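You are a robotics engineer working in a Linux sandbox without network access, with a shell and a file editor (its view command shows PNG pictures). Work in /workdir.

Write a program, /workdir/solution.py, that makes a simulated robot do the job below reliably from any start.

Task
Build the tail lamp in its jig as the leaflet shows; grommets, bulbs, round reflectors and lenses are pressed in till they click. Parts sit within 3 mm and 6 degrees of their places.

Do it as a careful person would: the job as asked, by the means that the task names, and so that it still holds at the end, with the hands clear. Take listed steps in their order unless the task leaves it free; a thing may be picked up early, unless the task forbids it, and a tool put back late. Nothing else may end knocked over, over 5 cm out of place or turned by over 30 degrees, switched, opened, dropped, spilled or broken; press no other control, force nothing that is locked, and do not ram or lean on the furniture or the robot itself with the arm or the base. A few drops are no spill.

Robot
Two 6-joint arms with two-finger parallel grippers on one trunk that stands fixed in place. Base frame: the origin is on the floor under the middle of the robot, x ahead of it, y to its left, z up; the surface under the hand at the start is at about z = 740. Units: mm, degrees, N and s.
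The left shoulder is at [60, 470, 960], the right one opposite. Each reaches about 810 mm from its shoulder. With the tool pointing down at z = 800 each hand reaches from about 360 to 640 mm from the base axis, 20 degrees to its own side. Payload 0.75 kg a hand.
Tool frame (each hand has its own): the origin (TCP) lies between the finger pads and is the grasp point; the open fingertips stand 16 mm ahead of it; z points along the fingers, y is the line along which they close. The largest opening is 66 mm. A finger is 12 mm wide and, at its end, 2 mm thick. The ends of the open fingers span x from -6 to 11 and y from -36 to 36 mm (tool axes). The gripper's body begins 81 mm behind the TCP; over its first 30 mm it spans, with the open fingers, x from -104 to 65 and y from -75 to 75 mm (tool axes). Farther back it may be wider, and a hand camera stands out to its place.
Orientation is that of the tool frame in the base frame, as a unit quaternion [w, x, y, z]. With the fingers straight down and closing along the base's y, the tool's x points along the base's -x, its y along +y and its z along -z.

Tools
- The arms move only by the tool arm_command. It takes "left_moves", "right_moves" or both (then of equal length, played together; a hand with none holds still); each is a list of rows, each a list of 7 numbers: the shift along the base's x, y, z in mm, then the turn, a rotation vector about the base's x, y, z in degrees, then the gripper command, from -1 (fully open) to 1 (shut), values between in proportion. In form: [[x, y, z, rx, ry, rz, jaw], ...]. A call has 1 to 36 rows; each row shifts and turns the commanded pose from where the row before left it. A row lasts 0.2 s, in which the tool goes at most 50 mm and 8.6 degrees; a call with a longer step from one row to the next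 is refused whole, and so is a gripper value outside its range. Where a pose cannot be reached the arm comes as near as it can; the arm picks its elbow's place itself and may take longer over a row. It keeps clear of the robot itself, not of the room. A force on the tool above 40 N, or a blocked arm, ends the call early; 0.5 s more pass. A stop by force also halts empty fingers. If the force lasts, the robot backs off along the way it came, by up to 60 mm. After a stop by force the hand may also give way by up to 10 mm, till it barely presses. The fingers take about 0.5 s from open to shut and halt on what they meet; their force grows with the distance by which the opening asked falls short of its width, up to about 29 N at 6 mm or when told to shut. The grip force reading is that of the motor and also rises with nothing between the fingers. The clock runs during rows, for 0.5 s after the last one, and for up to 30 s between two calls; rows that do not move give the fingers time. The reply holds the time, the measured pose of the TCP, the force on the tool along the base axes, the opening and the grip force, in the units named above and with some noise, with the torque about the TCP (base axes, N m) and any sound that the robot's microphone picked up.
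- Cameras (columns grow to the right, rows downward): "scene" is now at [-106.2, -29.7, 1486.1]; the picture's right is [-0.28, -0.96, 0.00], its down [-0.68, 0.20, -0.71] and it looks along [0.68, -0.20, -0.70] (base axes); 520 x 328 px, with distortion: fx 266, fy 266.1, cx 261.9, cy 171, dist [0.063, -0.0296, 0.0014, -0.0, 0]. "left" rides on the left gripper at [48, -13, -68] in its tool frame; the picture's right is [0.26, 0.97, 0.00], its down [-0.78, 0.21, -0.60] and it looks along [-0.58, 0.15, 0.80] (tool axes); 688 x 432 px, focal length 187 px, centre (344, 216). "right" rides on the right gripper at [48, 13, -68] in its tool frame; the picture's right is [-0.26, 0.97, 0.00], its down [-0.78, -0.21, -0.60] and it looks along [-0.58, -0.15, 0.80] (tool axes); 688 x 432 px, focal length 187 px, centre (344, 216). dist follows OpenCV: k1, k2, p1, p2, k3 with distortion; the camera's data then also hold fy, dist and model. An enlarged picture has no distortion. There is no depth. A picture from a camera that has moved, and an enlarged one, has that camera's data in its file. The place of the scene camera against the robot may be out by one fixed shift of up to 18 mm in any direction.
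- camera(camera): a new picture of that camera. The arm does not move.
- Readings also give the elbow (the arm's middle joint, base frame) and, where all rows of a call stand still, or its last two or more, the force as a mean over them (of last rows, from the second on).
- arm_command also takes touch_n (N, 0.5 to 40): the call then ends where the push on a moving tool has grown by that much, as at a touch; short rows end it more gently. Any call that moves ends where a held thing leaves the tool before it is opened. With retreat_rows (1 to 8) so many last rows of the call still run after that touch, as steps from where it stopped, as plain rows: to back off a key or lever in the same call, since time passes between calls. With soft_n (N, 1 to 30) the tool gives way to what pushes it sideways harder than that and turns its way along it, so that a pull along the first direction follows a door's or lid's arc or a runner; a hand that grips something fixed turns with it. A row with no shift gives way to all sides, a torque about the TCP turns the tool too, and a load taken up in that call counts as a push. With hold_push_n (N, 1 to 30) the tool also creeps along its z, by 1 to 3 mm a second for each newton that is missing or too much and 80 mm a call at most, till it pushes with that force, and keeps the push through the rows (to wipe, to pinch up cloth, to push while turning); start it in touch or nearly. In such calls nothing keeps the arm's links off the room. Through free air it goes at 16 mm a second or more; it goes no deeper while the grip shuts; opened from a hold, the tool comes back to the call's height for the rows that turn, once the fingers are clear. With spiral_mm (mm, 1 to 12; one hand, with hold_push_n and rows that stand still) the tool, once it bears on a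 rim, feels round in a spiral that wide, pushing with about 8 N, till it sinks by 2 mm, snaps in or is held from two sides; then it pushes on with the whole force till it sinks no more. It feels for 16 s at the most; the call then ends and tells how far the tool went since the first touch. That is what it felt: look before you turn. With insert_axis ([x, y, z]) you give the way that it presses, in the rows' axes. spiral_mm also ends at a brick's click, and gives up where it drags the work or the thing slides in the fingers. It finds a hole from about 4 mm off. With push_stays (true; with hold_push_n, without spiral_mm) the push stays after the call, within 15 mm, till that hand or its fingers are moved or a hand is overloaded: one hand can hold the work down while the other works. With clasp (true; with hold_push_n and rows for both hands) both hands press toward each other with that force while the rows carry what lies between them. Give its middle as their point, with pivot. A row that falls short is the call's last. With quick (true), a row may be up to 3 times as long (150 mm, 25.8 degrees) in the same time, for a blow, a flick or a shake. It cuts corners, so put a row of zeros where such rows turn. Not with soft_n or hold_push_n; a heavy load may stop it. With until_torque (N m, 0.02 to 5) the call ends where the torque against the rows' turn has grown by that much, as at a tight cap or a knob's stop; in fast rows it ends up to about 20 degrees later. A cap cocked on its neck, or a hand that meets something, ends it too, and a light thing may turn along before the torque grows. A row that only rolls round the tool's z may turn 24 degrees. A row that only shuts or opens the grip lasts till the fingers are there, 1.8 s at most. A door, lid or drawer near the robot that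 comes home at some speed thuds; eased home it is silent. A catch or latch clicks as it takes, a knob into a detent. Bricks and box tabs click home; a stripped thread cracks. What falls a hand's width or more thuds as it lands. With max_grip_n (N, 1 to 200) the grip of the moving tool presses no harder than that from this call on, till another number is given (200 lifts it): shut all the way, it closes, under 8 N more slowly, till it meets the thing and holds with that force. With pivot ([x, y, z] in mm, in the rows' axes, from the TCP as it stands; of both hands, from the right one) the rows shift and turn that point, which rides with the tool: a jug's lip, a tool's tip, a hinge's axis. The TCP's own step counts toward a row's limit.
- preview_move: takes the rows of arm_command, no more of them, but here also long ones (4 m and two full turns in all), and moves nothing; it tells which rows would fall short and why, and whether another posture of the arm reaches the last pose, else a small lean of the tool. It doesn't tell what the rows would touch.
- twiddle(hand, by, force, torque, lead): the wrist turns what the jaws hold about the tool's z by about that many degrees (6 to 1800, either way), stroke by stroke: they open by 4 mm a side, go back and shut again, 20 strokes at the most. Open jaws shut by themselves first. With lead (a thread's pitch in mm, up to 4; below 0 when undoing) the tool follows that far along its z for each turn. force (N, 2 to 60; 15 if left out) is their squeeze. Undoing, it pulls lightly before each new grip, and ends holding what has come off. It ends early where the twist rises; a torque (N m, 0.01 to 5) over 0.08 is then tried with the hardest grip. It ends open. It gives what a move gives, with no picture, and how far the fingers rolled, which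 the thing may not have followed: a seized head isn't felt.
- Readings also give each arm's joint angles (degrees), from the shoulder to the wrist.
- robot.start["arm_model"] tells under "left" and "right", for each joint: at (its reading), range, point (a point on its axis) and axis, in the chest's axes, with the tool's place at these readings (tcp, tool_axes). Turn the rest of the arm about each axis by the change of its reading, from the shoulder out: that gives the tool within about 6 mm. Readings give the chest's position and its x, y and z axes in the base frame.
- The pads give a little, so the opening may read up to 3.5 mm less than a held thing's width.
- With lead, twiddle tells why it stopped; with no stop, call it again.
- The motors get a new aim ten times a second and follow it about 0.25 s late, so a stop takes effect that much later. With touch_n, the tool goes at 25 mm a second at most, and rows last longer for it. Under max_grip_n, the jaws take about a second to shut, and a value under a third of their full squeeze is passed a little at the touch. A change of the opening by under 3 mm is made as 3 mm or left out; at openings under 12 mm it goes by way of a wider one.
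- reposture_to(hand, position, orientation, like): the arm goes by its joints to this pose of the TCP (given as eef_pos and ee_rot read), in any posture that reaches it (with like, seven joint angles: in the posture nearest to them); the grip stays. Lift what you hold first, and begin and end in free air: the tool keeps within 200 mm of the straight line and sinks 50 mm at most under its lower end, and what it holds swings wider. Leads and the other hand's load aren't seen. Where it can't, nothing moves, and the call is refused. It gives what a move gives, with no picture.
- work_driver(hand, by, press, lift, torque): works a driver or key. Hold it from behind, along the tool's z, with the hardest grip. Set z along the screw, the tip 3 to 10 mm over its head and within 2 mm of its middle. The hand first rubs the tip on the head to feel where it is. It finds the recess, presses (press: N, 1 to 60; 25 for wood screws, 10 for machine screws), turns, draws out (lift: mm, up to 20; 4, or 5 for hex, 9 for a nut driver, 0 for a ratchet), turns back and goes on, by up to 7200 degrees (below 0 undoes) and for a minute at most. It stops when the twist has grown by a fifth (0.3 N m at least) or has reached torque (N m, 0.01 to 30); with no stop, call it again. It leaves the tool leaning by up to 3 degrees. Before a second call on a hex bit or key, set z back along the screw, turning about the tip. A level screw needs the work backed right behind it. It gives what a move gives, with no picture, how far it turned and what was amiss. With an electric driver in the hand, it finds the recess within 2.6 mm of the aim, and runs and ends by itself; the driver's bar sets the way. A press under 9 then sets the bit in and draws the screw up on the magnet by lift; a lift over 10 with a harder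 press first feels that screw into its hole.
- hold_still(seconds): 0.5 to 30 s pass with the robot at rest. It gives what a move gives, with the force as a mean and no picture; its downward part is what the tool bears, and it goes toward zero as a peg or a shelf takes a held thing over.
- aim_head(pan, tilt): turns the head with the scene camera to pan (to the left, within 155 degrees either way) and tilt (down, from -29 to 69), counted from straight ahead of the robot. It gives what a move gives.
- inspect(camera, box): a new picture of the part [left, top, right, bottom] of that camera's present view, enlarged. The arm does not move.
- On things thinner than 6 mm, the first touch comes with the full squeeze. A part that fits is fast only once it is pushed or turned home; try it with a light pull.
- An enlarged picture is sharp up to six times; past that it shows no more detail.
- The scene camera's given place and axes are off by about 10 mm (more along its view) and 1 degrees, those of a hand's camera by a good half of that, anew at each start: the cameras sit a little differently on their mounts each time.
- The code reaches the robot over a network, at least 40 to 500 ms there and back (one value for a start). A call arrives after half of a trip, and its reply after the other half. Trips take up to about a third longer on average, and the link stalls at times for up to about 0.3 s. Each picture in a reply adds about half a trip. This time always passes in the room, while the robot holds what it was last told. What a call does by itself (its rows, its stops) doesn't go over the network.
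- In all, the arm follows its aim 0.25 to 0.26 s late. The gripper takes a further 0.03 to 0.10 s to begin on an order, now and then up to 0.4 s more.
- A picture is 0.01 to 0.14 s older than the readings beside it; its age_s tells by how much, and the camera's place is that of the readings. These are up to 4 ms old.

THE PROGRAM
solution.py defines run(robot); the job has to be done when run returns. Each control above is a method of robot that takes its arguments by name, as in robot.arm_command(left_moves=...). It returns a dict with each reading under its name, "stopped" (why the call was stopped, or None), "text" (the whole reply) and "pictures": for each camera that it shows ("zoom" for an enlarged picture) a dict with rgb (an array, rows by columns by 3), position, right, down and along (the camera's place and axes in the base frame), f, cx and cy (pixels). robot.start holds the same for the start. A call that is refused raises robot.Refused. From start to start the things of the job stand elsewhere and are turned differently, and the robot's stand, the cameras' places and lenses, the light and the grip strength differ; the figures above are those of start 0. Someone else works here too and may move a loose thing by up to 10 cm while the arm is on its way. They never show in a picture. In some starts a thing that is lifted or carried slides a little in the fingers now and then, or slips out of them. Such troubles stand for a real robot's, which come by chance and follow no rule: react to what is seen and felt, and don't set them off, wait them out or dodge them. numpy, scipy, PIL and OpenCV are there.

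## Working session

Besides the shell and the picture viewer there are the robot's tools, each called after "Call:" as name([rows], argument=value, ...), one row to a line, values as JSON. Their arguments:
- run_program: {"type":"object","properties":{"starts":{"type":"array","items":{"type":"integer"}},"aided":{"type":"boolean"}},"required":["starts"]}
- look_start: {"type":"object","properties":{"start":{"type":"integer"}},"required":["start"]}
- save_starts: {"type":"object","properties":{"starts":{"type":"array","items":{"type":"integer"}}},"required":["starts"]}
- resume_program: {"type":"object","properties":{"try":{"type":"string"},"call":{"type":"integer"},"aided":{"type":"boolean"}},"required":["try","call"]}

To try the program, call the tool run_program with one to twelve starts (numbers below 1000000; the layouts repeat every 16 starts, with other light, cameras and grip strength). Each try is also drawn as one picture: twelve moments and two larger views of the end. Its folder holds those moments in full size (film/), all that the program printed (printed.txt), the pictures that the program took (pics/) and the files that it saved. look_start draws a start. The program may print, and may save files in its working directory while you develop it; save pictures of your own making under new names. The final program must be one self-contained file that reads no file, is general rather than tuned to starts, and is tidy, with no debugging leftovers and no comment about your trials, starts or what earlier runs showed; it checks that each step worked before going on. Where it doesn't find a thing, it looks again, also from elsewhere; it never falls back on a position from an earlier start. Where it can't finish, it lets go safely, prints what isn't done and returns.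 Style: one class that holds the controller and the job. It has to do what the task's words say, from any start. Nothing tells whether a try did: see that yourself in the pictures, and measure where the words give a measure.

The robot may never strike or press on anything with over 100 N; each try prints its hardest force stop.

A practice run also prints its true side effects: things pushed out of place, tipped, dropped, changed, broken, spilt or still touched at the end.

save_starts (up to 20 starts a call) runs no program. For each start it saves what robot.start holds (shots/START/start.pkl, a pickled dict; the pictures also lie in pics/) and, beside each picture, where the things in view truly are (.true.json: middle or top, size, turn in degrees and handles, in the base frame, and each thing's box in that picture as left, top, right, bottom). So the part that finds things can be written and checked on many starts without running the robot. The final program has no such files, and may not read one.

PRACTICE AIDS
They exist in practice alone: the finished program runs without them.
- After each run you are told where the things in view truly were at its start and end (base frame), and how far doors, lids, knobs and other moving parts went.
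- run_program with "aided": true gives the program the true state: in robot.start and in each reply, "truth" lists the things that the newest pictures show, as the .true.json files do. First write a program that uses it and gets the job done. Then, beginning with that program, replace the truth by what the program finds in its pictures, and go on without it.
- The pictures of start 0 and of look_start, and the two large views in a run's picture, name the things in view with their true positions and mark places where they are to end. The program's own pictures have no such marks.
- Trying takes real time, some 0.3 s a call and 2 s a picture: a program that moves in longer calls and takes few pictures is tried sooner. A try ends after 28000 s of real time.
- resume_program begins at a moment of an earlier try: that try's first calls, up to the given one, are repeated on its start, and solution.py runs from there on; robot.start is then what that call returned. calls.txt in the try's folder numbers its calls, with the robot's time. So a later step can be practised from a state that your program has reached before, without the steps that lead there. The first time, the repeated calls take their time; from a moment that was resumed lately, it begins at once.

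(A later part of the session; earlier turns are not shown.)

```bash
cd /workdir && cat src/d_class.py
```

```text
# ---------------------------------------------------------------- the controller and the job

PARK = {'left': [200, 620, 1060], 'right': [250, -560, 1080]}
GRID = np.array([180, -820])  # the corner of the 1 mm maps of the bench
GRID_SIZE = 700, 1500
MARGINS = 0, 1.5, 3, 5
REGRASP = 4  # the cost of putting a part down and taking it anew
SLIDE = 8  # and that of sliding the jig
FRICTION = np.array([0.28, 0.66, 0.46, 0.15, 0.12, 0.3])  # degrees by which a moving joint trails its aim
DROOP = np.array([0, 1.07, 0.91, 0, -0.23, 0])  # degrees by which the joints hang off their aim at mid reach
SAG = np.array([0.63, 1.43, 0.2, 0.3])  # and how that grows with their levers
SEEK = [(0, 0), (0, 0)] + [r * rot([0, 0, 137.5 * k])[0, :2] for k, r in enumerate(np.linspace(1.2, 3, 10))]
WOBBLE = np.array([0.8, 0.8, 0.8, 0.25, 0.25, 0.25])  # what the arm model leaves unexplained


def cells(pitch, z):
    """The points of a map of the bench, at that pitch and height."""
    x, y = np.mgrid[:GRID_SIZE[0]:pitch, :GRID_SIZE[1]:pitch]
    return np.dstack([x + GRID[0], y + GRID[1], 0 * x + z])


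class Setback(Exception):
    """A step did not work; it may be tried again after a fresh look."""


class LampBuilder:
    def __init__(self, robot):
        self.robot, self.reply = robot, robot.start
        self.frames, self.covariance = [], np.zeros((0, 0))
        self.head = self.add_frame([12, 12, 12, 1, 1, 1], aimed=False)
        self.arms = {hand: self.add_arm(hand) for hand in HANDS}
        self.things = [self.add_frame(np.ones(6), name=name, model=KINDS[name], found=False, seat=None)
                       for name in (*FIXTURES, 'housing', *(name for name, _ in SEATS))]
        self.jig, *self.trays, self.housing = self.things[:4]
        self.seats = [Record(name='housing', T=NEST, parent=self.jig, part=None)]
        self.seats += [Record(name=name, T=T, parent=self.housing, part=None) for name, T in SEATS]
        self.grasps = {name: grasps(name) for name in HANDLING}
        self.ready = self.clicked = False
        self.mirages = []  # where the head camera showed a part that a close look did not
        self.clutter = np.zeros(GRID_SIZE, 'f4')
        self.bench = np.zeros(GRID_SIZE, 'u1')

    # ------------------------------------------------------------ the filter

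    def add_frame(self, spread, parent=None, T=np.eye(4), **traits):
        n = len(self.covariance)
        frame = Record(T=T, parent=parent, at=slice(n, n + len(spread)), J=np.eye(6), errors=None, **traits)
        self.covariance = np.pad(self.covariance, (0, len(spread)))
        self.covariance[frame.at, frame.at] = np.diag(np.square(spread))
        self.frames.append(frame)
        return frame

    def add_arm(self, hand):
        base = self.add_frame([2, 2, 2.5, 0.1, 0.1, 0.1])
        links = self.add_frame([1, 1, 1.5, 2.5, 2.5, 3, 0.5, 0.5, 0.7, 0.7], base, hand=hand)
        links.errors = np.zeros(10)
        tool = self.add_frame(WOBBLE, links)
        picture = self.reply['pictures'][hand]
        camera = self.add_frame([3.5, 3.5, 4.5, 0.35, 0.35, 0.35], tool, MOUNT[hand], f=picture['f'],
                                size=np.array(picture['rgb'].shape[1::-1]))
        arm = Record(hand=hand, links=links, tool=tool, camera=camera, jaw=self.reply[hand + '_opening'], held=None,
                     origin=None, parked=False, calibrated=False)
        links.joints = inverse(hand, self.reading(hand))
        arm.aim = forward(hand, self.balance(links.joints))
        self.bend(links)
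        return arm

    def reading(self, hand):
        w, x, y, z = self.reply[hand + '_ee_rot']
        return pose(self.reply[hand + '_eef_pos'], Rotation.from_quat([x, y, z, w]).as_matrix())

    @staticmethod
    def error_terms(joints):
        """How an arm's ten errors, an offset for each joint and a sag for four, add to the joint readings."""
        shoulder, forearm, roll, pitch = np.radians([joints[1] + 11, joints[1] + joints[2], joints[3], joints[4]])
        hand = np.sin(forearm) * np.cos(pitch) + np.cos(forearm) * np.cos(roll) * np.sin(pitch)
        elbow = np.sin(forearm) + 0.25 * hand
        levers = [0, 1.5 * np.sin(shoulder) + elbow - 1.8, elbow - 0.9, -np.sin(forearm) * np.sin(roll) * np.sin(pitch),
                  np.sin(forearm) * np.cos(roll) * np.cos(pitch) + np.cos(forearm) * np.sin(pitch), 0]
        return np.c_[np.eye(6), np.diag(levers)[:, 1:5]]

    def bend(self, links):
        terms = self.error_terms(links.joints)
        links.T, J = chain(links.hand, links.joints + terms @ links.errors)
        links.J = J @ terms

    def follow(self, arm, T):
        """Takes in a new reading of a tool's pose; the unexplained error fades with the distance moved."""
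        joints, at = inverse(arm.hand, T), arm.tool.at
        kept = np.exp(-norm((joints - arm.links.joints) / [25, 25, 40, 60, 60, 90]) - 0.02)
        arm.links.joints = joints
        self.bend(arm.links)
        arm.tool.T = nudge(np.eye(4), kept * gap(np.eye(4), arm.tool.T))
        self.covariance[at] *= kept
        self.covariance[:, at] *= kept
        self.covariance[at, at] += np.diag(WOBBLE ** 2 * (1 - kept ** 2))

    def world(self, frame):
        return self.world(frame.parent) @ frame.T if frame else np.eye(4)

    def middle(self, thing):
        return apply(self.world(thing), thing.model.centre)

    def relative(self, viewer, frame):
        """The pose of a frame as seen from another, and how it changes with the filter's state."""
        W, H = self.world(frame), np.zeros((6, len(self.covariance)))
        for sign, link in ((1, frame), (-1, viewer)):
            while link:
                H[:, link.at] += sign * adjoint(inv(W) @ self.world(link)) @ link.J
                link = link.parent
        return inv(self.world(viewer)) @ W, H

    def fuse(self, viewer, frame, seen, information):
        """Takes in one measurement of a frame's pose as seen from another."""
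        values, vectors = np.linalg.eigh(information)
        root, done = (vectors * np.sqrt(values.clip(0))).T, np.zeros(len(self.covariance))
        for _ in range(3):
            T, H = self.relative(viewer, frame)
            H = root @ H
            gain = self.covariance @ H.T @ inv(H @ self.covariance @ H.T + np.eye(6))
            step = gain @ (H @ done - root @ gap(seen, T)) - done
            done += step
            for link in self.frames:
                if link.errors is None:
                    link.T = nudge(link.T, step[link.at])
                else:
                    link.errors += step[link.at]
                    self.bend(link)
        self.covariance -= gain @ H @ self.covariance
        self.covariance = (self.covariance + self.covariance.T) / 2

    def loosen(self, thing, spread, about=None):
        """Adds doubt to a thing's pose, in the axes of the world pose `about` (else the base's, at its middle)."""
        A = adjoint(inv(self.world(thing)) @ (pose(self.middle(thing)) if about is None else about)) * spread
        self.covariance[thing.at, thing.at] += A @ A.T

    def assume(self, thing, T, spread, parent=None):
        """Forgets a thing's past and takes it to be about there."""
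        thing.T, thing.parent, thing.found = T, parent, True
        self.covariance[thing.at] = self.covariance[:, thing.at] = 0
        self.loosen(thing, spread)

    def attach(self, thing, parent):
        """From now on the thing moves with that frame."""
        thing.T, H = self.relative(parent, thing)
        thing.parent = parent
        self.covariance[thing.at] = H @ self.covariance
        self.covariance[:, thing.at] = self.covariance @ H.T

    # ------------------------------------------------------------ seeing

    @staticmethod
    def camera_pose(picture):
        U, _, V = np.linalg.svd(np.c_[picture['right'], picture['down'], picture['along']])
        return pose(picture['position'], U @ V)

    def known(self, *but):
        return [thing for thing in self.things if thing.found and not any(thing is other for other in but)]

    def surroundings(self, view, thing, T):
        """What may hide a thing that is expected at T, as a function of where in the picture it proves to be."""
        eye, centre = inv(self.world(view.camera)), apply(T, thing.model.centre)
        riding = [(finger_shape(self.reply[arm.hand + '_opening']), inv(arm.camera.T))
                  for arm in self.arms.values() if arm.camera is view.camera]
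        standing = []
        for other in self.known(thing):
            U = eye @ self.world(other)
            at = apply(U, other.model.centre)
            if other.parent is view.camera.parent is not None:
                riding.append((other.model.shape, U))
            elif norm(np.cross(at, unit(centre))) < other.model.radius + thing.model.radius + 10:
                standing.append((other.model.shape[other.name in FIXTURES:], U))
        if view.camera is self.head:
            return lambda _: standing
        return lambda now: riding + [(shape, now @ inv(T) @ U if thing.model.radius > 60 else
                                      pose(apply(now, thing.model.centre) - centre) @ U) for shape, U in standing]

    def sighting(self, view, frame, model, around):
        T, H = self.relative(view.camera, frame)
        spread = np.linalg.cholesky(2 * H @ self.covariance @ H.T + np.diag([0.2] * 3 + [0.05] * 3))
        return locate(view, model, T, around, spread)

    def observe(self, view, thing, least=0.35, jump=None, about=None):
        """Looks for a thing where it is expected, and takes the sighting in if the outline matches.

        With `jump` it is also sought that much farther off, in case it has slid or been moved.
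        """
        around = self.surroundings(view, thing, self.relative(view.camera, thing)[0])
        fit, before = self.sighting(view, thing, thing.model, around), self.covariance.copy()
        if jump:
            self.loosen(thing, jump, about)
            wide = self.sighting(view, thing, thing.model, around)
            if wide.score > max(fit.score, least) + 0.06:
                fit = wide
            else:
                self.covariance = before
        if fit.score >= least:
            self.fuse(view.camera, thing, fit.T, fit.information)
        return fit.score >= least

    def look(self, arm, point=None, radius=0):
        """A picture from a hand's camera: all of its view, or enlarged round a point."""
        if point is None:
            picture = self.robot.camera(camera=arm.hand)['pictures'][arm.hand]
        else:
            at, half = apply(inv(self.world(arm.camera)), point), arm.camera.size / 2
            reach = half * np.clip(arm.camera.f * radius * norm(at) / at[2] ** 2 / half[1], 1 / 6, 1)
            centre = (half + arm.camera.f * at[:2] / at[2]).clip(reach, 2 * half - reach)
            box = np.r_[centre - reach, centre + reach].round().astype(int).tolist()
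            picture = self.robot.inspect(camera=arm.hand, box=box)['pictures']['zoom']
        self.follow(arm, self.camera_pose(picture) @ inv(MOUNT[arm.hand]))
        return make_view(arm.camera, *(picture[key] for key in ('rgb', 'f', 'cx', 'cy')))

    def floor_at(self, point):
        """The height of the bench, tray, jig or housing under a point."""
        height = BENCH
        for thing in self.known():
            if thing.model.radius > 100 and thing.parent in (None, self.jig):
                W = self.world(thing)
                at = tuple(apply(inv(W), point)[:2])
                for solid in thing.model.shape:
                    if solid.radius > 50 and solid.points[:, 2].max() < 25 and cv2.pointPolygonTest(
                            cv2.convexHull(solid.points[:, :2].astype('f4')), at, True) > -5:
                        height = max(height, W[2, 3] + solid.points[:, 2].max())
        return height

    def judge(self, view, thing, W, around):
        """Fits a thing's outline near a guessed pose and rates the result by edges, colour and the way it lies."""
        model, eye, fixture = thing.model, self.world(view.camera), thing.name in FIXTURES
        tilt, side = 5 if 1 < lean(W) < 179 else 1, 1 + 0.03 * model.radius
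        spread = adjoint(inv(W) @ pose(apply(W, model.centre))) * [side, side, 8 if fixture else 3, tilt, tilt, 5]
        fit = locate(view, model, inv(eye) @ W, around, spread)
        fit.world, fit.tilt, scale = self.grounded(view, thing, eye @ fit.T), tilt, view.f / fit.T[2, 3]
        patch = skin(view, model, fit.T, around(fit.T))
        fit.colour = np.r_[sample(view.colours[model.colour], patch), 0].mean(dtype=float)
        inner, outer = (silhouette(view, [(model.shape, fit.T)], mm * scale) for mm in (1, 5))
        fit.spill = 0 if fixture else np.r_[view.strange[outer > inner], 0].mean()
        fit.merit = ((fit.score - 0.25) * np.sqrt(fit.length / scale / model.radius / 8) + 0.4 * fit.colour
                     - 0.6 * fit.spill + likelihood(model, fit.world) + self.rib_bonus(view, thing, fit.T))
        return fit

    def grounded(self, view, thing, W):
        """Shifts a pose along the line of sight till the thing stands on what is under it."""
        centre, points = apply(W, thing.model.centre), apply(W, thing.model.points)
        ray = centre - self.world(view.camera)[:3, 3]
        ray, low = ray / ray[2], points[:, 2].min()
        floor = BENCH if thing.name in FIXTURES else self.floor_at(centre + ray * (BENCH + 9 - low))
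        return pose(ray * (floor - low)) @ W

    def recognise(self, view, thing, pixel):
        """The best reading of a patch of colour as this thing, lying in any way."""
        model, eye = thing.model, self.world(view.camera)
        sighted = apply(eye, 500 * np.r_[(pixel - view.centre) / view.f, 1])
        best, around = Record(merit=-9, score=0), None
        for group in attitudes(model):
            guesses = []
            for R in group:
                heart = apply(R, model.centre if model.radius > 40 else model.shape[0].centre)
                T = inv(eye) @ self.grounded(view, thing, pose(sighted - heart) @ R)
                around, size = around or self.surroundings(view, thing, T), model.radius * view.f / T[2, 3]
                score, T = slide(view, model, T, around(T), view.colours[model.colour], 0.4 * size)
                guesses.append((score + likelihood(model, R), eye @ T))
            for _, W in sorted(guesses, key=lambda guess: -guess[0])[:5]:
                fit = self.judge(view, thing, self.grounded(view, thing, W), around)
                best = max(best, fit, key=lambda option: option.merit)
            if best.score > 0.7 and best.spill < 0.1 and thing.name != 'reflector':
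                break
        return best

    def find_board(self, view, thing):
        """Looks for the jig or a tray: a rectangle of its colour with the bench round it."""
        uv = project(view, apply(inv(self.world(view.camera)), cells(4, BENCH + 9)))
        own, green = (((uv > 0) & (uv < view.size)).all(2) * sample(view.colours[name] * view.workplace, uv).astype('f4')
                      for name in (thing.model.colour, 'bench'))
        near, half = np.moveaxis(np.mgrid[-240:241:4, -240:241:4], 0, 2), np.ptp(thing.model.points[:, :2], axis=0) / 2
        scores, yaws, fits = [], range(0, 180, 3), []
        for yaw in yaws:
            beyond = (abs(near @ rot([0, 0, yaw])[:2, :2]) - half).max(2)
            inside, rim = np.float32(beyond < 0), np.float32(abs(beyond - 8) < 8)
            scores.append(cv2.filter2D(own - 3 * green, -1, inside / inside.sum())
                          + cv2.filter2D(green - own, -1, rim / rim.sum()))
        best = np.max(scores, axis=0)
        for other in self.known():
            if other.name in FIXTURES:
                best[norm(cells(4, 0)[..., :2] - self.middle(other)[:2], axis=2) < 150] = -9
        for _ in range(2):
            i, j = np.unravel_index(best.argmax(), best.shape)
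            for yaw in yaws[np.argmax([score[i, j] for score in scores])] + np.array([0, 180]):
                W = pose(cells(4, BENCH)[i, j]) @ turn(z=yaw) @ shift(*-thing.model.centre[:2])
                around = self.surroundings(view, thing, inv(self.world(view.camera)) @ W)
                fits += [self.judge(view, thing, W, around)] * int(best[i, j] > 0.6)
            cv2.circle(best, (int(j), int(i)), 45, -9, -1)
        if fits:
            thing.fit = fit = max(fits, key=lambda option: option.merit)
            level = shift(*fit.world[:2, 3], BENCH) @ turn(z=bearing(fit.world[:, 0]))
            self.assume(thing, level, [30, 30, 0.2, 0.05, 0.05, 10])
            self.fuse(view.camera, thing, fit.T, fit.information)

    @staticmethod
    def rib_bonus(view, thing, T):
        """An amber lens is nearly square; its ribs run along its y."""
        if thing.name != 'amber lens':
            return 0
        top = np.mgrid[-14:14:29j, -14:14:29j, 36:37].reshape(3, -1).T
        uv = project(view, apply(T, top))
        slopes = np.stack([sample(g, uv).sum(1) for g in view.gradients], 1)
        across, along = (np.var((slopes * unit(project(view, apply(T, top + axis)) - uv)).sum(1)) for axis in np.eye(3)[:2])
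        return 0.15 * (across - along) / (across + along + 1e-12)

    def find(self, view, name):
        """Looks all over a view for the missing parts of one kind."""
        model, tried = KINDS[name], []
        missing = [thing for thing in self.things if thing.name == name and not thing.found]
        radius = 0.75 * model.radius * view.scale

        def plausible(fit):
            taken = [self.middle(other) for other in self.known() if other.model.colour == model.colour]
            taken += [spot for kind_name, spot in self.mirages if kind_name == name and view.camera is self.head]
            return fit.score > 0.3 and fit.merit > 0.3 and all(
                norm(apply(fit.world, model.centre) - spot) > 0.8 * model.radius for spot in taken)

        while missing:
            colour = view.colours[model.colour] * view.workplace * self.unexplained(view)
            if model.radius < 40:
                bulk = np.ones((int(52 * view.scale),) * 2, 'u1')
                colour *= 1 - cv2.morphologyEx(cv2.dilate(view.strange, disc(2)), cv2.MORPH_OPEN, bulk)
            for pixel in blobs(colour, radius, len(missing) + (2 if model.radius > 40 else 7)):
                if all(norm(pixel - fit.pixel) > 0.3 * radius for fit in tried):
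                    tried.append(self.recognise(view, missing[0], pixel))
                    tried[-1].pixel = pixel
                    if plausible(tried[-1]) and tried[-1].merit > 0.7 and tried[-1].spill < 0.15:
                        break
            fits = [fit for fit in tried if plausible(fit)]
            if not fits:
                return
            self.adopt(view, missing.pop(0), max(fits, key=lambda option: option.merit))

    def adopt(self, view, thing, fit):
        """Takes a thing to lie as it was recognised; its height is in doubt where the ground is uneven."""
        centre, reach = apply(fit.world, thing.model.centre), min(thing.model.radius, 20)
        floors = [self.floor_at(centre + reach * rot([0, 0, angle])[0]) for angle in range(0, 360, 90)]
        rough = 0.6 + 0.5 * np.ptp(floors) + 10 * (max(floors) > BENCH + 15)
        thing.fit = fit
        self.assume(thing, fit.world, [20, 20, rough + 2 * (view.camera is self.head), 2 * fit.tilt, 2 * fit.tilt, 10])
        self.fuse(view.camera, thing, fit.T, fit.information)

    def unexplained(self, view, *but):
        """The pixels that no known thing covers; those that show neither bench nor board are marked strange."""
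        eye = inv(self.world(view.camera))
        free = 1 - silhouette(view, [([solid for solid in thing.model.shape if solid.colour not in ('wood', 'brown')],
                                      eye @ self.world(thing)) for thing in self.known(*but)], 1)
        view.strange = free * (sum(view.colours[name] for name in ('bench', 'wood', 'brown')) < 0.4)
        return free

    def take_stock(self, view):
        """Finds everything in the head camera's view: first where it was, then anywhere."""
        view.colours, view.scale = colour_maps(view.rgb), view.f / 930
        green = cv2.morphologyEx((view.colours['bench'] > 0.5).astype('u1'), cv2.MORPH_OPEN, disc(8))
        _, labels, stats, _ = cv2.connectedComponentsWithStats(green)
        view.workplace = np.zeros(green.shape, 'u1')
        cv2.fillConvexPoly(view.workplace, cv2.convexHull(cv2.findNonZero(green * (stats[labels, 4] > 20000))), 1)
        loose = [thing for thing in self.known() if thing.parent is None]
        for thing in loose:
            thing.found = self.observe(view, thing, max(0.35, thing.fit.score - 0.15))
        for thing in (self.jig, *self.trays):
            if not thing.found:
                self.find_board(view, thing)
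        for name in ('red lens', 'amber lens', 'housing', 'reflector', 'amber bulb', 'bowl', 'white bulb', 'collar',
                     'grommet'):
            self.find(view, name)
        self.map_clutter(view)

    def map_clutter(self, view):
        """Maps the bench top, and how tall at most the things are that do not belong to the job."""
        eye = inv(self.world(self.head))
        explained = silhouette(view, [(thing.model.shape, eye @ self.world(thing)) for thing in self.known()], 4)
        strange = cv2.morphologyEx((view.colours['bench'] < 0.5) * (1 - explained), cv2.MORPH_OPEN, disc(4))
        strange = cv2.morphologyEx(strange, cv2.MORPH_CLOSE, disc(6))
        uv = project(view, apply(eye, cells(2, BENCH)))
        seen = ((uv > 15) & (uv < view.size - 15)).all(2)
        bench = seen & (sample(view.workplace, uv) > 0)
        solid, height = seen & (np.cumsum(bench.any(1)) > 0)[:, None], np.zeros(seen.shape, 'f4')
        for z in range(0, 250, 5):
            solid &= sample(strange, project(view, apply(eye, cells(2, BENCH + z)))) > 0
            height[solid] = z
        self.bench, self.clutter = (a.repeat(2, 0).repeat(2, 1) for a in (bench.astype('u1'), height))
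```

```bash
cd /workdir && cat src/e_move.py src/f_plan.py
```

```text
    # ------------------------------------------------------------ moving

    def tool(self, arm):
        return self.world(arm.tool)

    def pinch(self, arm):
        return apply(self.tool(arm), PINCH)

    def opening(self, arm):
        return self.reply[arm.hand + '_opening']

    def joints_for(self, arm, T):
        """The joint readings at which the tool truly is at T."""
        joints = inverse(arm.hand, inv(arm.links.parent.T) @ T @ inv(arm.tool.T))
        return joints - self.error_terms(joints - arm.links.errors[:6]) @ arm.links.errors

    def command(self, arm, aims, rest=0, **options):
        """Sends an arm through joint aims, one row each where that is slow enough; tells whether it got through."""
        rows, jaw = [], float(np.clip(1 - arm.jaw / 33, -1, 1))
        for joints in aims:
            T = forward(arm.hand, joints)
            step = np.r_[T[:3, 3] - arm.aim[:3, 3], rotvec(T @ inv(arm.aim))]
            parts = int(max(norm(step[:3]) / 48, norm(step[3:]) / 8.4)) + 1
            rows += [[*(step / parts).tolist(), jaw]] * parts
            arm.aim = T
        rows += [[0, 0, 0, 0, 0, 0, jaw]] * rest
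        for first in range(0, len(rows), 36):
            self.reply = self.robot.arm_command(**{arm.hand + '_moves': rows[first:first + 36]}, **options)
            self.follow(arm, self.reading(arm.hand))
            self.clicked |= any(sound in str(self.reply.get('heard')) for sound in ('click', 'snap'))
            if self.reply['stopped']:
                arm.aim = self.reading(arm.hand)
                return False
        return True

    def balance(self, joints):
        """The aim under which the joints stay at these readings."""
        return joints - DROOP - self.error_terms(joints)[:, 6:] @ SAG

    def trace(self, arm, path, rest=1):
        """Moves the tool through true poses, aiming each joint ahead by what its friction will hold back."""
        route = np.array([arm.links.joints] + [self.joints_for(arm, T) for T in path])
        ahead = (4 * np.diff(route, axis=0)).clip(-FRICTION, FRICTION)
        if not self.command(arm, [self.balance(q) + lead for q, lead in zip(route[1:], ahead)], rest):
            raise Setback(f'the {arm.hand} arm was stopped: {self.reply["stopped"]}')
        return arm.links.joints - route[-1]

    def glide(self, arm, T, speed=10, rest=1):
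        """A straight move at `speed` mm a row."""
        start = self.tool(arm)
        step = gap(start, T)
        rows = int(max(norm(step[:3]) / speed, norm(step[3:]) / 6)) + 1
        return self.trace(arm, [nudge(start, step * (k + 1) / rows) for k in range(rows)], rest)

    def settle(self, arm, T, within=0.8, point=PINCH, tries=6):
        """Moves through free air to T and corrects until a point of the tool is that near to its place."""
        for _ in range(tries):
            trust = 0.3 if norm(gap(self.tool(arm), T)) < 8 else 0.1
            self.glide(arm, T)
            arm.aim = nudge(arm.aim, trust * gap(T, self.tool(arm)).clip(-3, 3))
            if norm((apply(self.tool(arm), point) - apply(T, point)) * (1, 1, 0.5)) < within:
                break

    def grip(self, arm, opening, force=200):
        arm.jaw = min(opening, 66)
        if not self.command(arm, [], 3, max_grip_n=force):
            self.command(arm, [], 3)

    def travel(self, arm, goal, opening=None):
        """Goes up, across and down to a pose, high enough for the hand and its load to clear everything."""
        for other in self.arms.values():
            if other is not arm and not other.parked:
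                self.park(other)
        arm.parked = False
        self.cross(arm, goal, opening)

    def park(self, arm):
        self.cross(arm, pose(PARK[arm.hand]) @ turn(y=180))
        arm.parked = True

    def cross(self, arm, goal, opening=None):
        start, relief = self.tool(arm), self.relief(arm.held)[-1]
        first, last = inverse(arm.hand, start), inverse(arm.hand, goal)
        rows = int(max(norm(goal[:3, 3] - start[:3, 3]) / 36, norm(gap(start, goal)[3:]) / 7, abs(last - first).max() / 9)) + 1
        path = [forward(arm.hand, q) for q in np.linspace(first, last, rows + 1)]
        points = np.vstack([*hand_points(self.opening(arm)), hand_points(opening or self.opening(arm))[0]]
                           + ([apply(arm.held.T, arm.held.model.points)] if arm.held else []))
        lift = [(sample(relief.T, P[:, :2] - GRID) - P[:, 2]).max() + 10 for P in (apply(T, points) for T in path)]
        cruise = min(max(T[2, 3] + up for T, up in zip(path, lift)), BENCH + 230)
        path = [shift(z=max(cruise - T[2, 3], 0)) @ T for T in path]
        rise, fall = path[0][2, 3] - start[2, 3], path[-1][2, 3] - goal[2, 3]
        path = path[:1] * (2 if rise > 5 else 0) + path[1:] + path[-1:] * int(fall > 15)
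        if opening:
            arm.jaw = opening
        self.trace(arm, path + [shift(z=z) @ goal for z in np.linspace(fall, 0, int(np.ceil(fall / 20)) + 1)[1:]])

    def push(self, arm, T, force, rows=3):
        """Pushes with about that force (a vector) while the tool, in touch, is kept at T."""
        joints = self.joints_for(arm, T)
        load = torques(arm.hand, joints, force) / STIFFNESS
        slip = (4 * (self.joints_for(arm, pose(2 * unit(force)) @ T) - arm.links.joints)).clip(-FRICTION, FRICTION)
        start, end = inverse(arm.hand, arm.aim), self.balance(joints) + load + slip
        return self.command(arm, np.linspace(start, end, rows + 1)[1:], 1)

    def ease(self, arm):
        """Takes the push off, so that nothing springs when the fingers open."""
        self.command(arm, [self.balance(arm.links.joints)], 1)

    # ------------------------------------------------------------ planning

    def relief(self, *but):
        """Height maps of all that stands on the bench, each grown by one of the margins."""
        height = np.full(GRID_SIZE, BENCH, 'f4')
        quads = np.concatenate([np.zeros((0, 4, 3))] + [
            apply(W, solid.quads[solid.normals @ W[2, :3] > 0.15])
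            for thing in self.known(*but) for W in [self.world(thing)] for solid in thing.model.shape])
        corners, tops = ((quads[..., 1::-1] - GRID[::-1]) * 8).round().astype('i4'), quads[..., 2].max(1)
        for k in np.argsort(tops):
            cv2.fillConvexPoly(height, corners[k], tops[k], shift=3)
        height = np.maximum(height, BENCH + self.clutter)
        return [cv2.dilate(height, disc(margin)) + margin for margin in MARGINS]

    @staticmethod
    def crowding(relief, tools, opening):
        """How near to things the hand comes at each of these poses: 0 when clear, infinite when it touches."""
        cost = np.zeros(len(tools))
        fingers, body = hand_points(opening)
        for points, levels in ((fingers, zip(relief, (0, 0, 0, 0), (np.inf, 2, 0.7, 0.2))),
                               (body, zip(relief[-1:] * 3, (0, 6, 15), (np.inf, 1, 0.3)))):
            P = points @ tools[:, :3, :3].transpose(0, 2, 1) + tools[:, None, :3, 3]
            for height, room, price in levels:
                cost[(P[..., 2] - sample(height.T, P[..., :2] - GRID) < room).any(1)] += price
        return cost

    def pose_costs(self, relief, tools, opening, touch=np.inf):
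        """For each hand, what it costs to come down on each of these tool poses."""
        slant, roll = 180 - lean(tools), np.degrees(np.arcsin(abs(tools[:, 2, 1]).clip(0, 1)))
        costs, fair = np.full((2, len(tools)), np.inf), np.flatnonzero((slant < 62) & (roll < 27))
        if len(fair):
            low, high = tools[fair], shift(z=30) @ tools[fair]
            costs[:, fair] = ([np.maximum(strain(hand, low), strain(hand, high)) for hand in HANDS]
                              + (slant[fair] / 45) ** 4 + (roll[fair] / 20) ** 2)
        fair = np.flatnonzero(np.isfinite(costs).any(0))
        costs[:, fair] += self.crowding(relief, tools[fair], min(opening, 66)).clip(0, touch)
        return costs

    def place_costs(self, relief, name, W, fitting=False):
        """For each hand and each grasp that differs by more than a likeness, the cost of having a part at W."""
        G = self.grasps[name]
        costs = self.pose_costs(relief, W @ G, HANDLING[name].width + (6 if fitting else 9))
        if fitting:
            tilt = np.degrees(np.arctan2(-G[:, 2, 0], -G[:, 2, 2]))
            costs = costs + ((tilt - (15 if 'bulb' in name else 5)) / 35) ** 2
        return costs.reshape(2, KINDS[name].symmetry or 36, -1)

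    def resting_places(self, relief, part):
        """Poses on free, flat spots where a part can be put down in order to take it anew."""
        model, height = part.model, relief[0]
        flat = (cv2.dilate(height, disc(1)) - cv2.erode(height, disc(1)) < 1) & (height < BENCH + 11) & (self.bench > 0)
        room = cv2.distanceTransform(flat.astype('u1'), cv2.DIST_L2, 3)[::5, ::5]
        free = room > norm(model.points[:, :2], axis=1).max() + 8
        spots, room, places = np.argwhere(free) * 5 + GRID, room[free], []
        if not len(spots):
            return places
        reach = np.array([norm(spots - SHOULDER[hand][:2], axis=1) for hand in HANDS])
        far = norm(spots - self.middle(part)[:2], axis=1)
        wishes = [reach.max(0)] + [abs(reach[k] - ideal) + 0.3 * far for k in (0, 1) for ideal in (380, 480)]
        tilts = [0] + [90] * (part.name.endswith('bulb') or part.name == 'reflector') + [66] * (part.name == 'bowl')
        for k in {np.argmin(wish - 2 * room.clip(0, 70)) for wish in wishes}:
            for tilt in tilts:
                for yaw in range(0, 360 if tilt else 360 // (model.symmetry or 360), 30):
                    R = turn(z=yaw) @ turn(x=tilt) @ pose(-model.centre)
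                    floor = height[tuple(spots[k] - GRID)]
                    places.append(shift(*spots[k], floor - apply(R, model.points)[:, 2].min()) @ R)
        return places

    def plan(self, part, seats):
        """The first leg of the cheapest way to a seat: the arm, the grasp, and where to put the part down, if at all."""
        relief, name = self.relief(part), part.name
        take = self.place_costs(relief, name, self.world(part))
        fits = np.array([self.place_costs(relief, name, self.world(seat), True).min(1) for seat in seats])
        fits -= 1.1 * fits.min((1, 2), keepdims=True).clip(0, 20)  # the easy seats are kept for the awkward parts
        onward, places = [fits.min(0)], [None]
        if (take.min(1) + onward[0]).min() > take.min() + REGRASP:
            places += self.resting_places(relief, part)
        if len(places) > 1:
            stops = np.array([self.place_costs(relief, name, W).min(1) for W in places[1:]])
            rest = onward[0]
            for _ in range(3):
                through = stops + REGRASP + (stops + rest).min((1, 2), keepdims=True)
                rest = np.minimum(rest, through.min(0))
            onward += list(through)
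        total = np.array(onward) + take.min(1)
        place, hand, grasp = np.unravel_index(total.argmin(), total.shape)
        return Record(cost=total.min(), part=part, seat=seats[fits[:, hand, grasp].argmin()], stop=places[place],
                      arm=self.arms[HANDS[hand]],
                      grasp=self.grasps[name][take[hand, :, grasp].argmin() * total.shape[2] + grasp])

    def release_pose(self, arm, places):
        """The one of these places at which the hand best puts its part, and the likeness of the part for it."""
        options, relief = likenesses(arm.held.model), self.relief(arm.held)
        tools = (shift(z=1.5) @ np.array(places)[:, None] @ options @ inv(arm.held.T)).reshape(-1, 4, 4)
        costs = self.pose_costs(relief, tools, HANDLING[arm.held.name].width + 6, 6)[HANDS.index(arm.hand)]
        if np.isinf(costs.min()):
            raise Setback(f'the {arm.held.name} lies awkwardly in the fingers')
        place, like = divmod(costs.argmin(), len(options))
        return places[place], options[like]

    def stretch(self, W):
        """For poses W of the jig: how far the arms that have the parts on their side must stretch and tilt to fit them."""
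        total = 0
        for seat in self.seats:
            side = sum(self.middle(part)[1] for part in self.known() if part.name == seat.name)
            away = (W @ seat.T)[:, :2, 3] - SHOULDER['left' if side > 0 else 'right'][:2]
            long = KINDS[seat.name].radius > 40
            setback = np.arange(-130, 131, 10)[:, None]
            span = norm(away - setback[..., None] * (W[:, :2, 0] if long else unit(away)), axis=2)
            cost = ((span - 540).clip(0) / 35) ** 3 + (setback / 100) ** 2
            total += cost.min(0) * (4 if seat.parent is self.jig else 1)
        return total

    def plan_slide(self):
        """Where to slide the jig so that both arms reach it well, and by which grasp; None if it may stay."""
        start, relief = self.world(self.jig), self.relief(self.jig)
        room = cv2.distanceTransform(((relief[0] < BENCH + 3) & (self.bench > 0)).astype('u1'), cv2.DIST_L2, 3).T
        low, high = self.jig.model.points.min(0), self.jig.model.points.max(0)
        sole = np.mgrid[low[0]:high[0]:24j, low[1]:high[1]:14j, :1].reshape(3, -1).T

        def moved(x, y, yaw):
            return shift(x, y) @ start @ turn(z=yaw)

        def clearance(step):
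            return sample(room, apply(moved(*step), sole)[:, :2] - GRID).min()

        steps = np.mgrid[-160:21:10, -100:151:10, -28:29:4].reshape(3, -1).T
        gains = (self.stretch(start[None]) - self.stretch(np.array([moved(*step) for step in steps]))
                 - norm(steps / (50, 50, 10), axis=1))
        least = min(clearance((0, 0, 0)) - 1, 12)
        best = next((k for k in np.argsort(-gains)[:(gains > SLIDE).sum()]
                     if all(clearance(share * steps[k]) > least for share in (1, 0.75, 0.5, 0.25))), None)
        if best is None:
            return None
        goal = moved(*steps[best])
        G = np.array([shift(x, y) @ grasp for x, y, _ in JIG_HOLDS for grasp in self.grasps['jig']])
        costs = (self.pose_costs(relief, start @ G, 66) + self.pose_costs(relief, goal @ G, 66)
                 + abs(G[:, 1, 3]) / 30 * (1 + abs(gap(start, goal)[[0, 5]]) @ (0.05, 0.2)))
        hand, grasp = np.unravel_index(costs.argmin(), costs.shape)
        return Record(arm=self.arms[HANDS[hand]], grasp=G[grasp], goal=goal, cost=costs.min(),
                      width=JIG_HOLDS[grasp * len(JIG_HOLDS) // len(G)][2])
```

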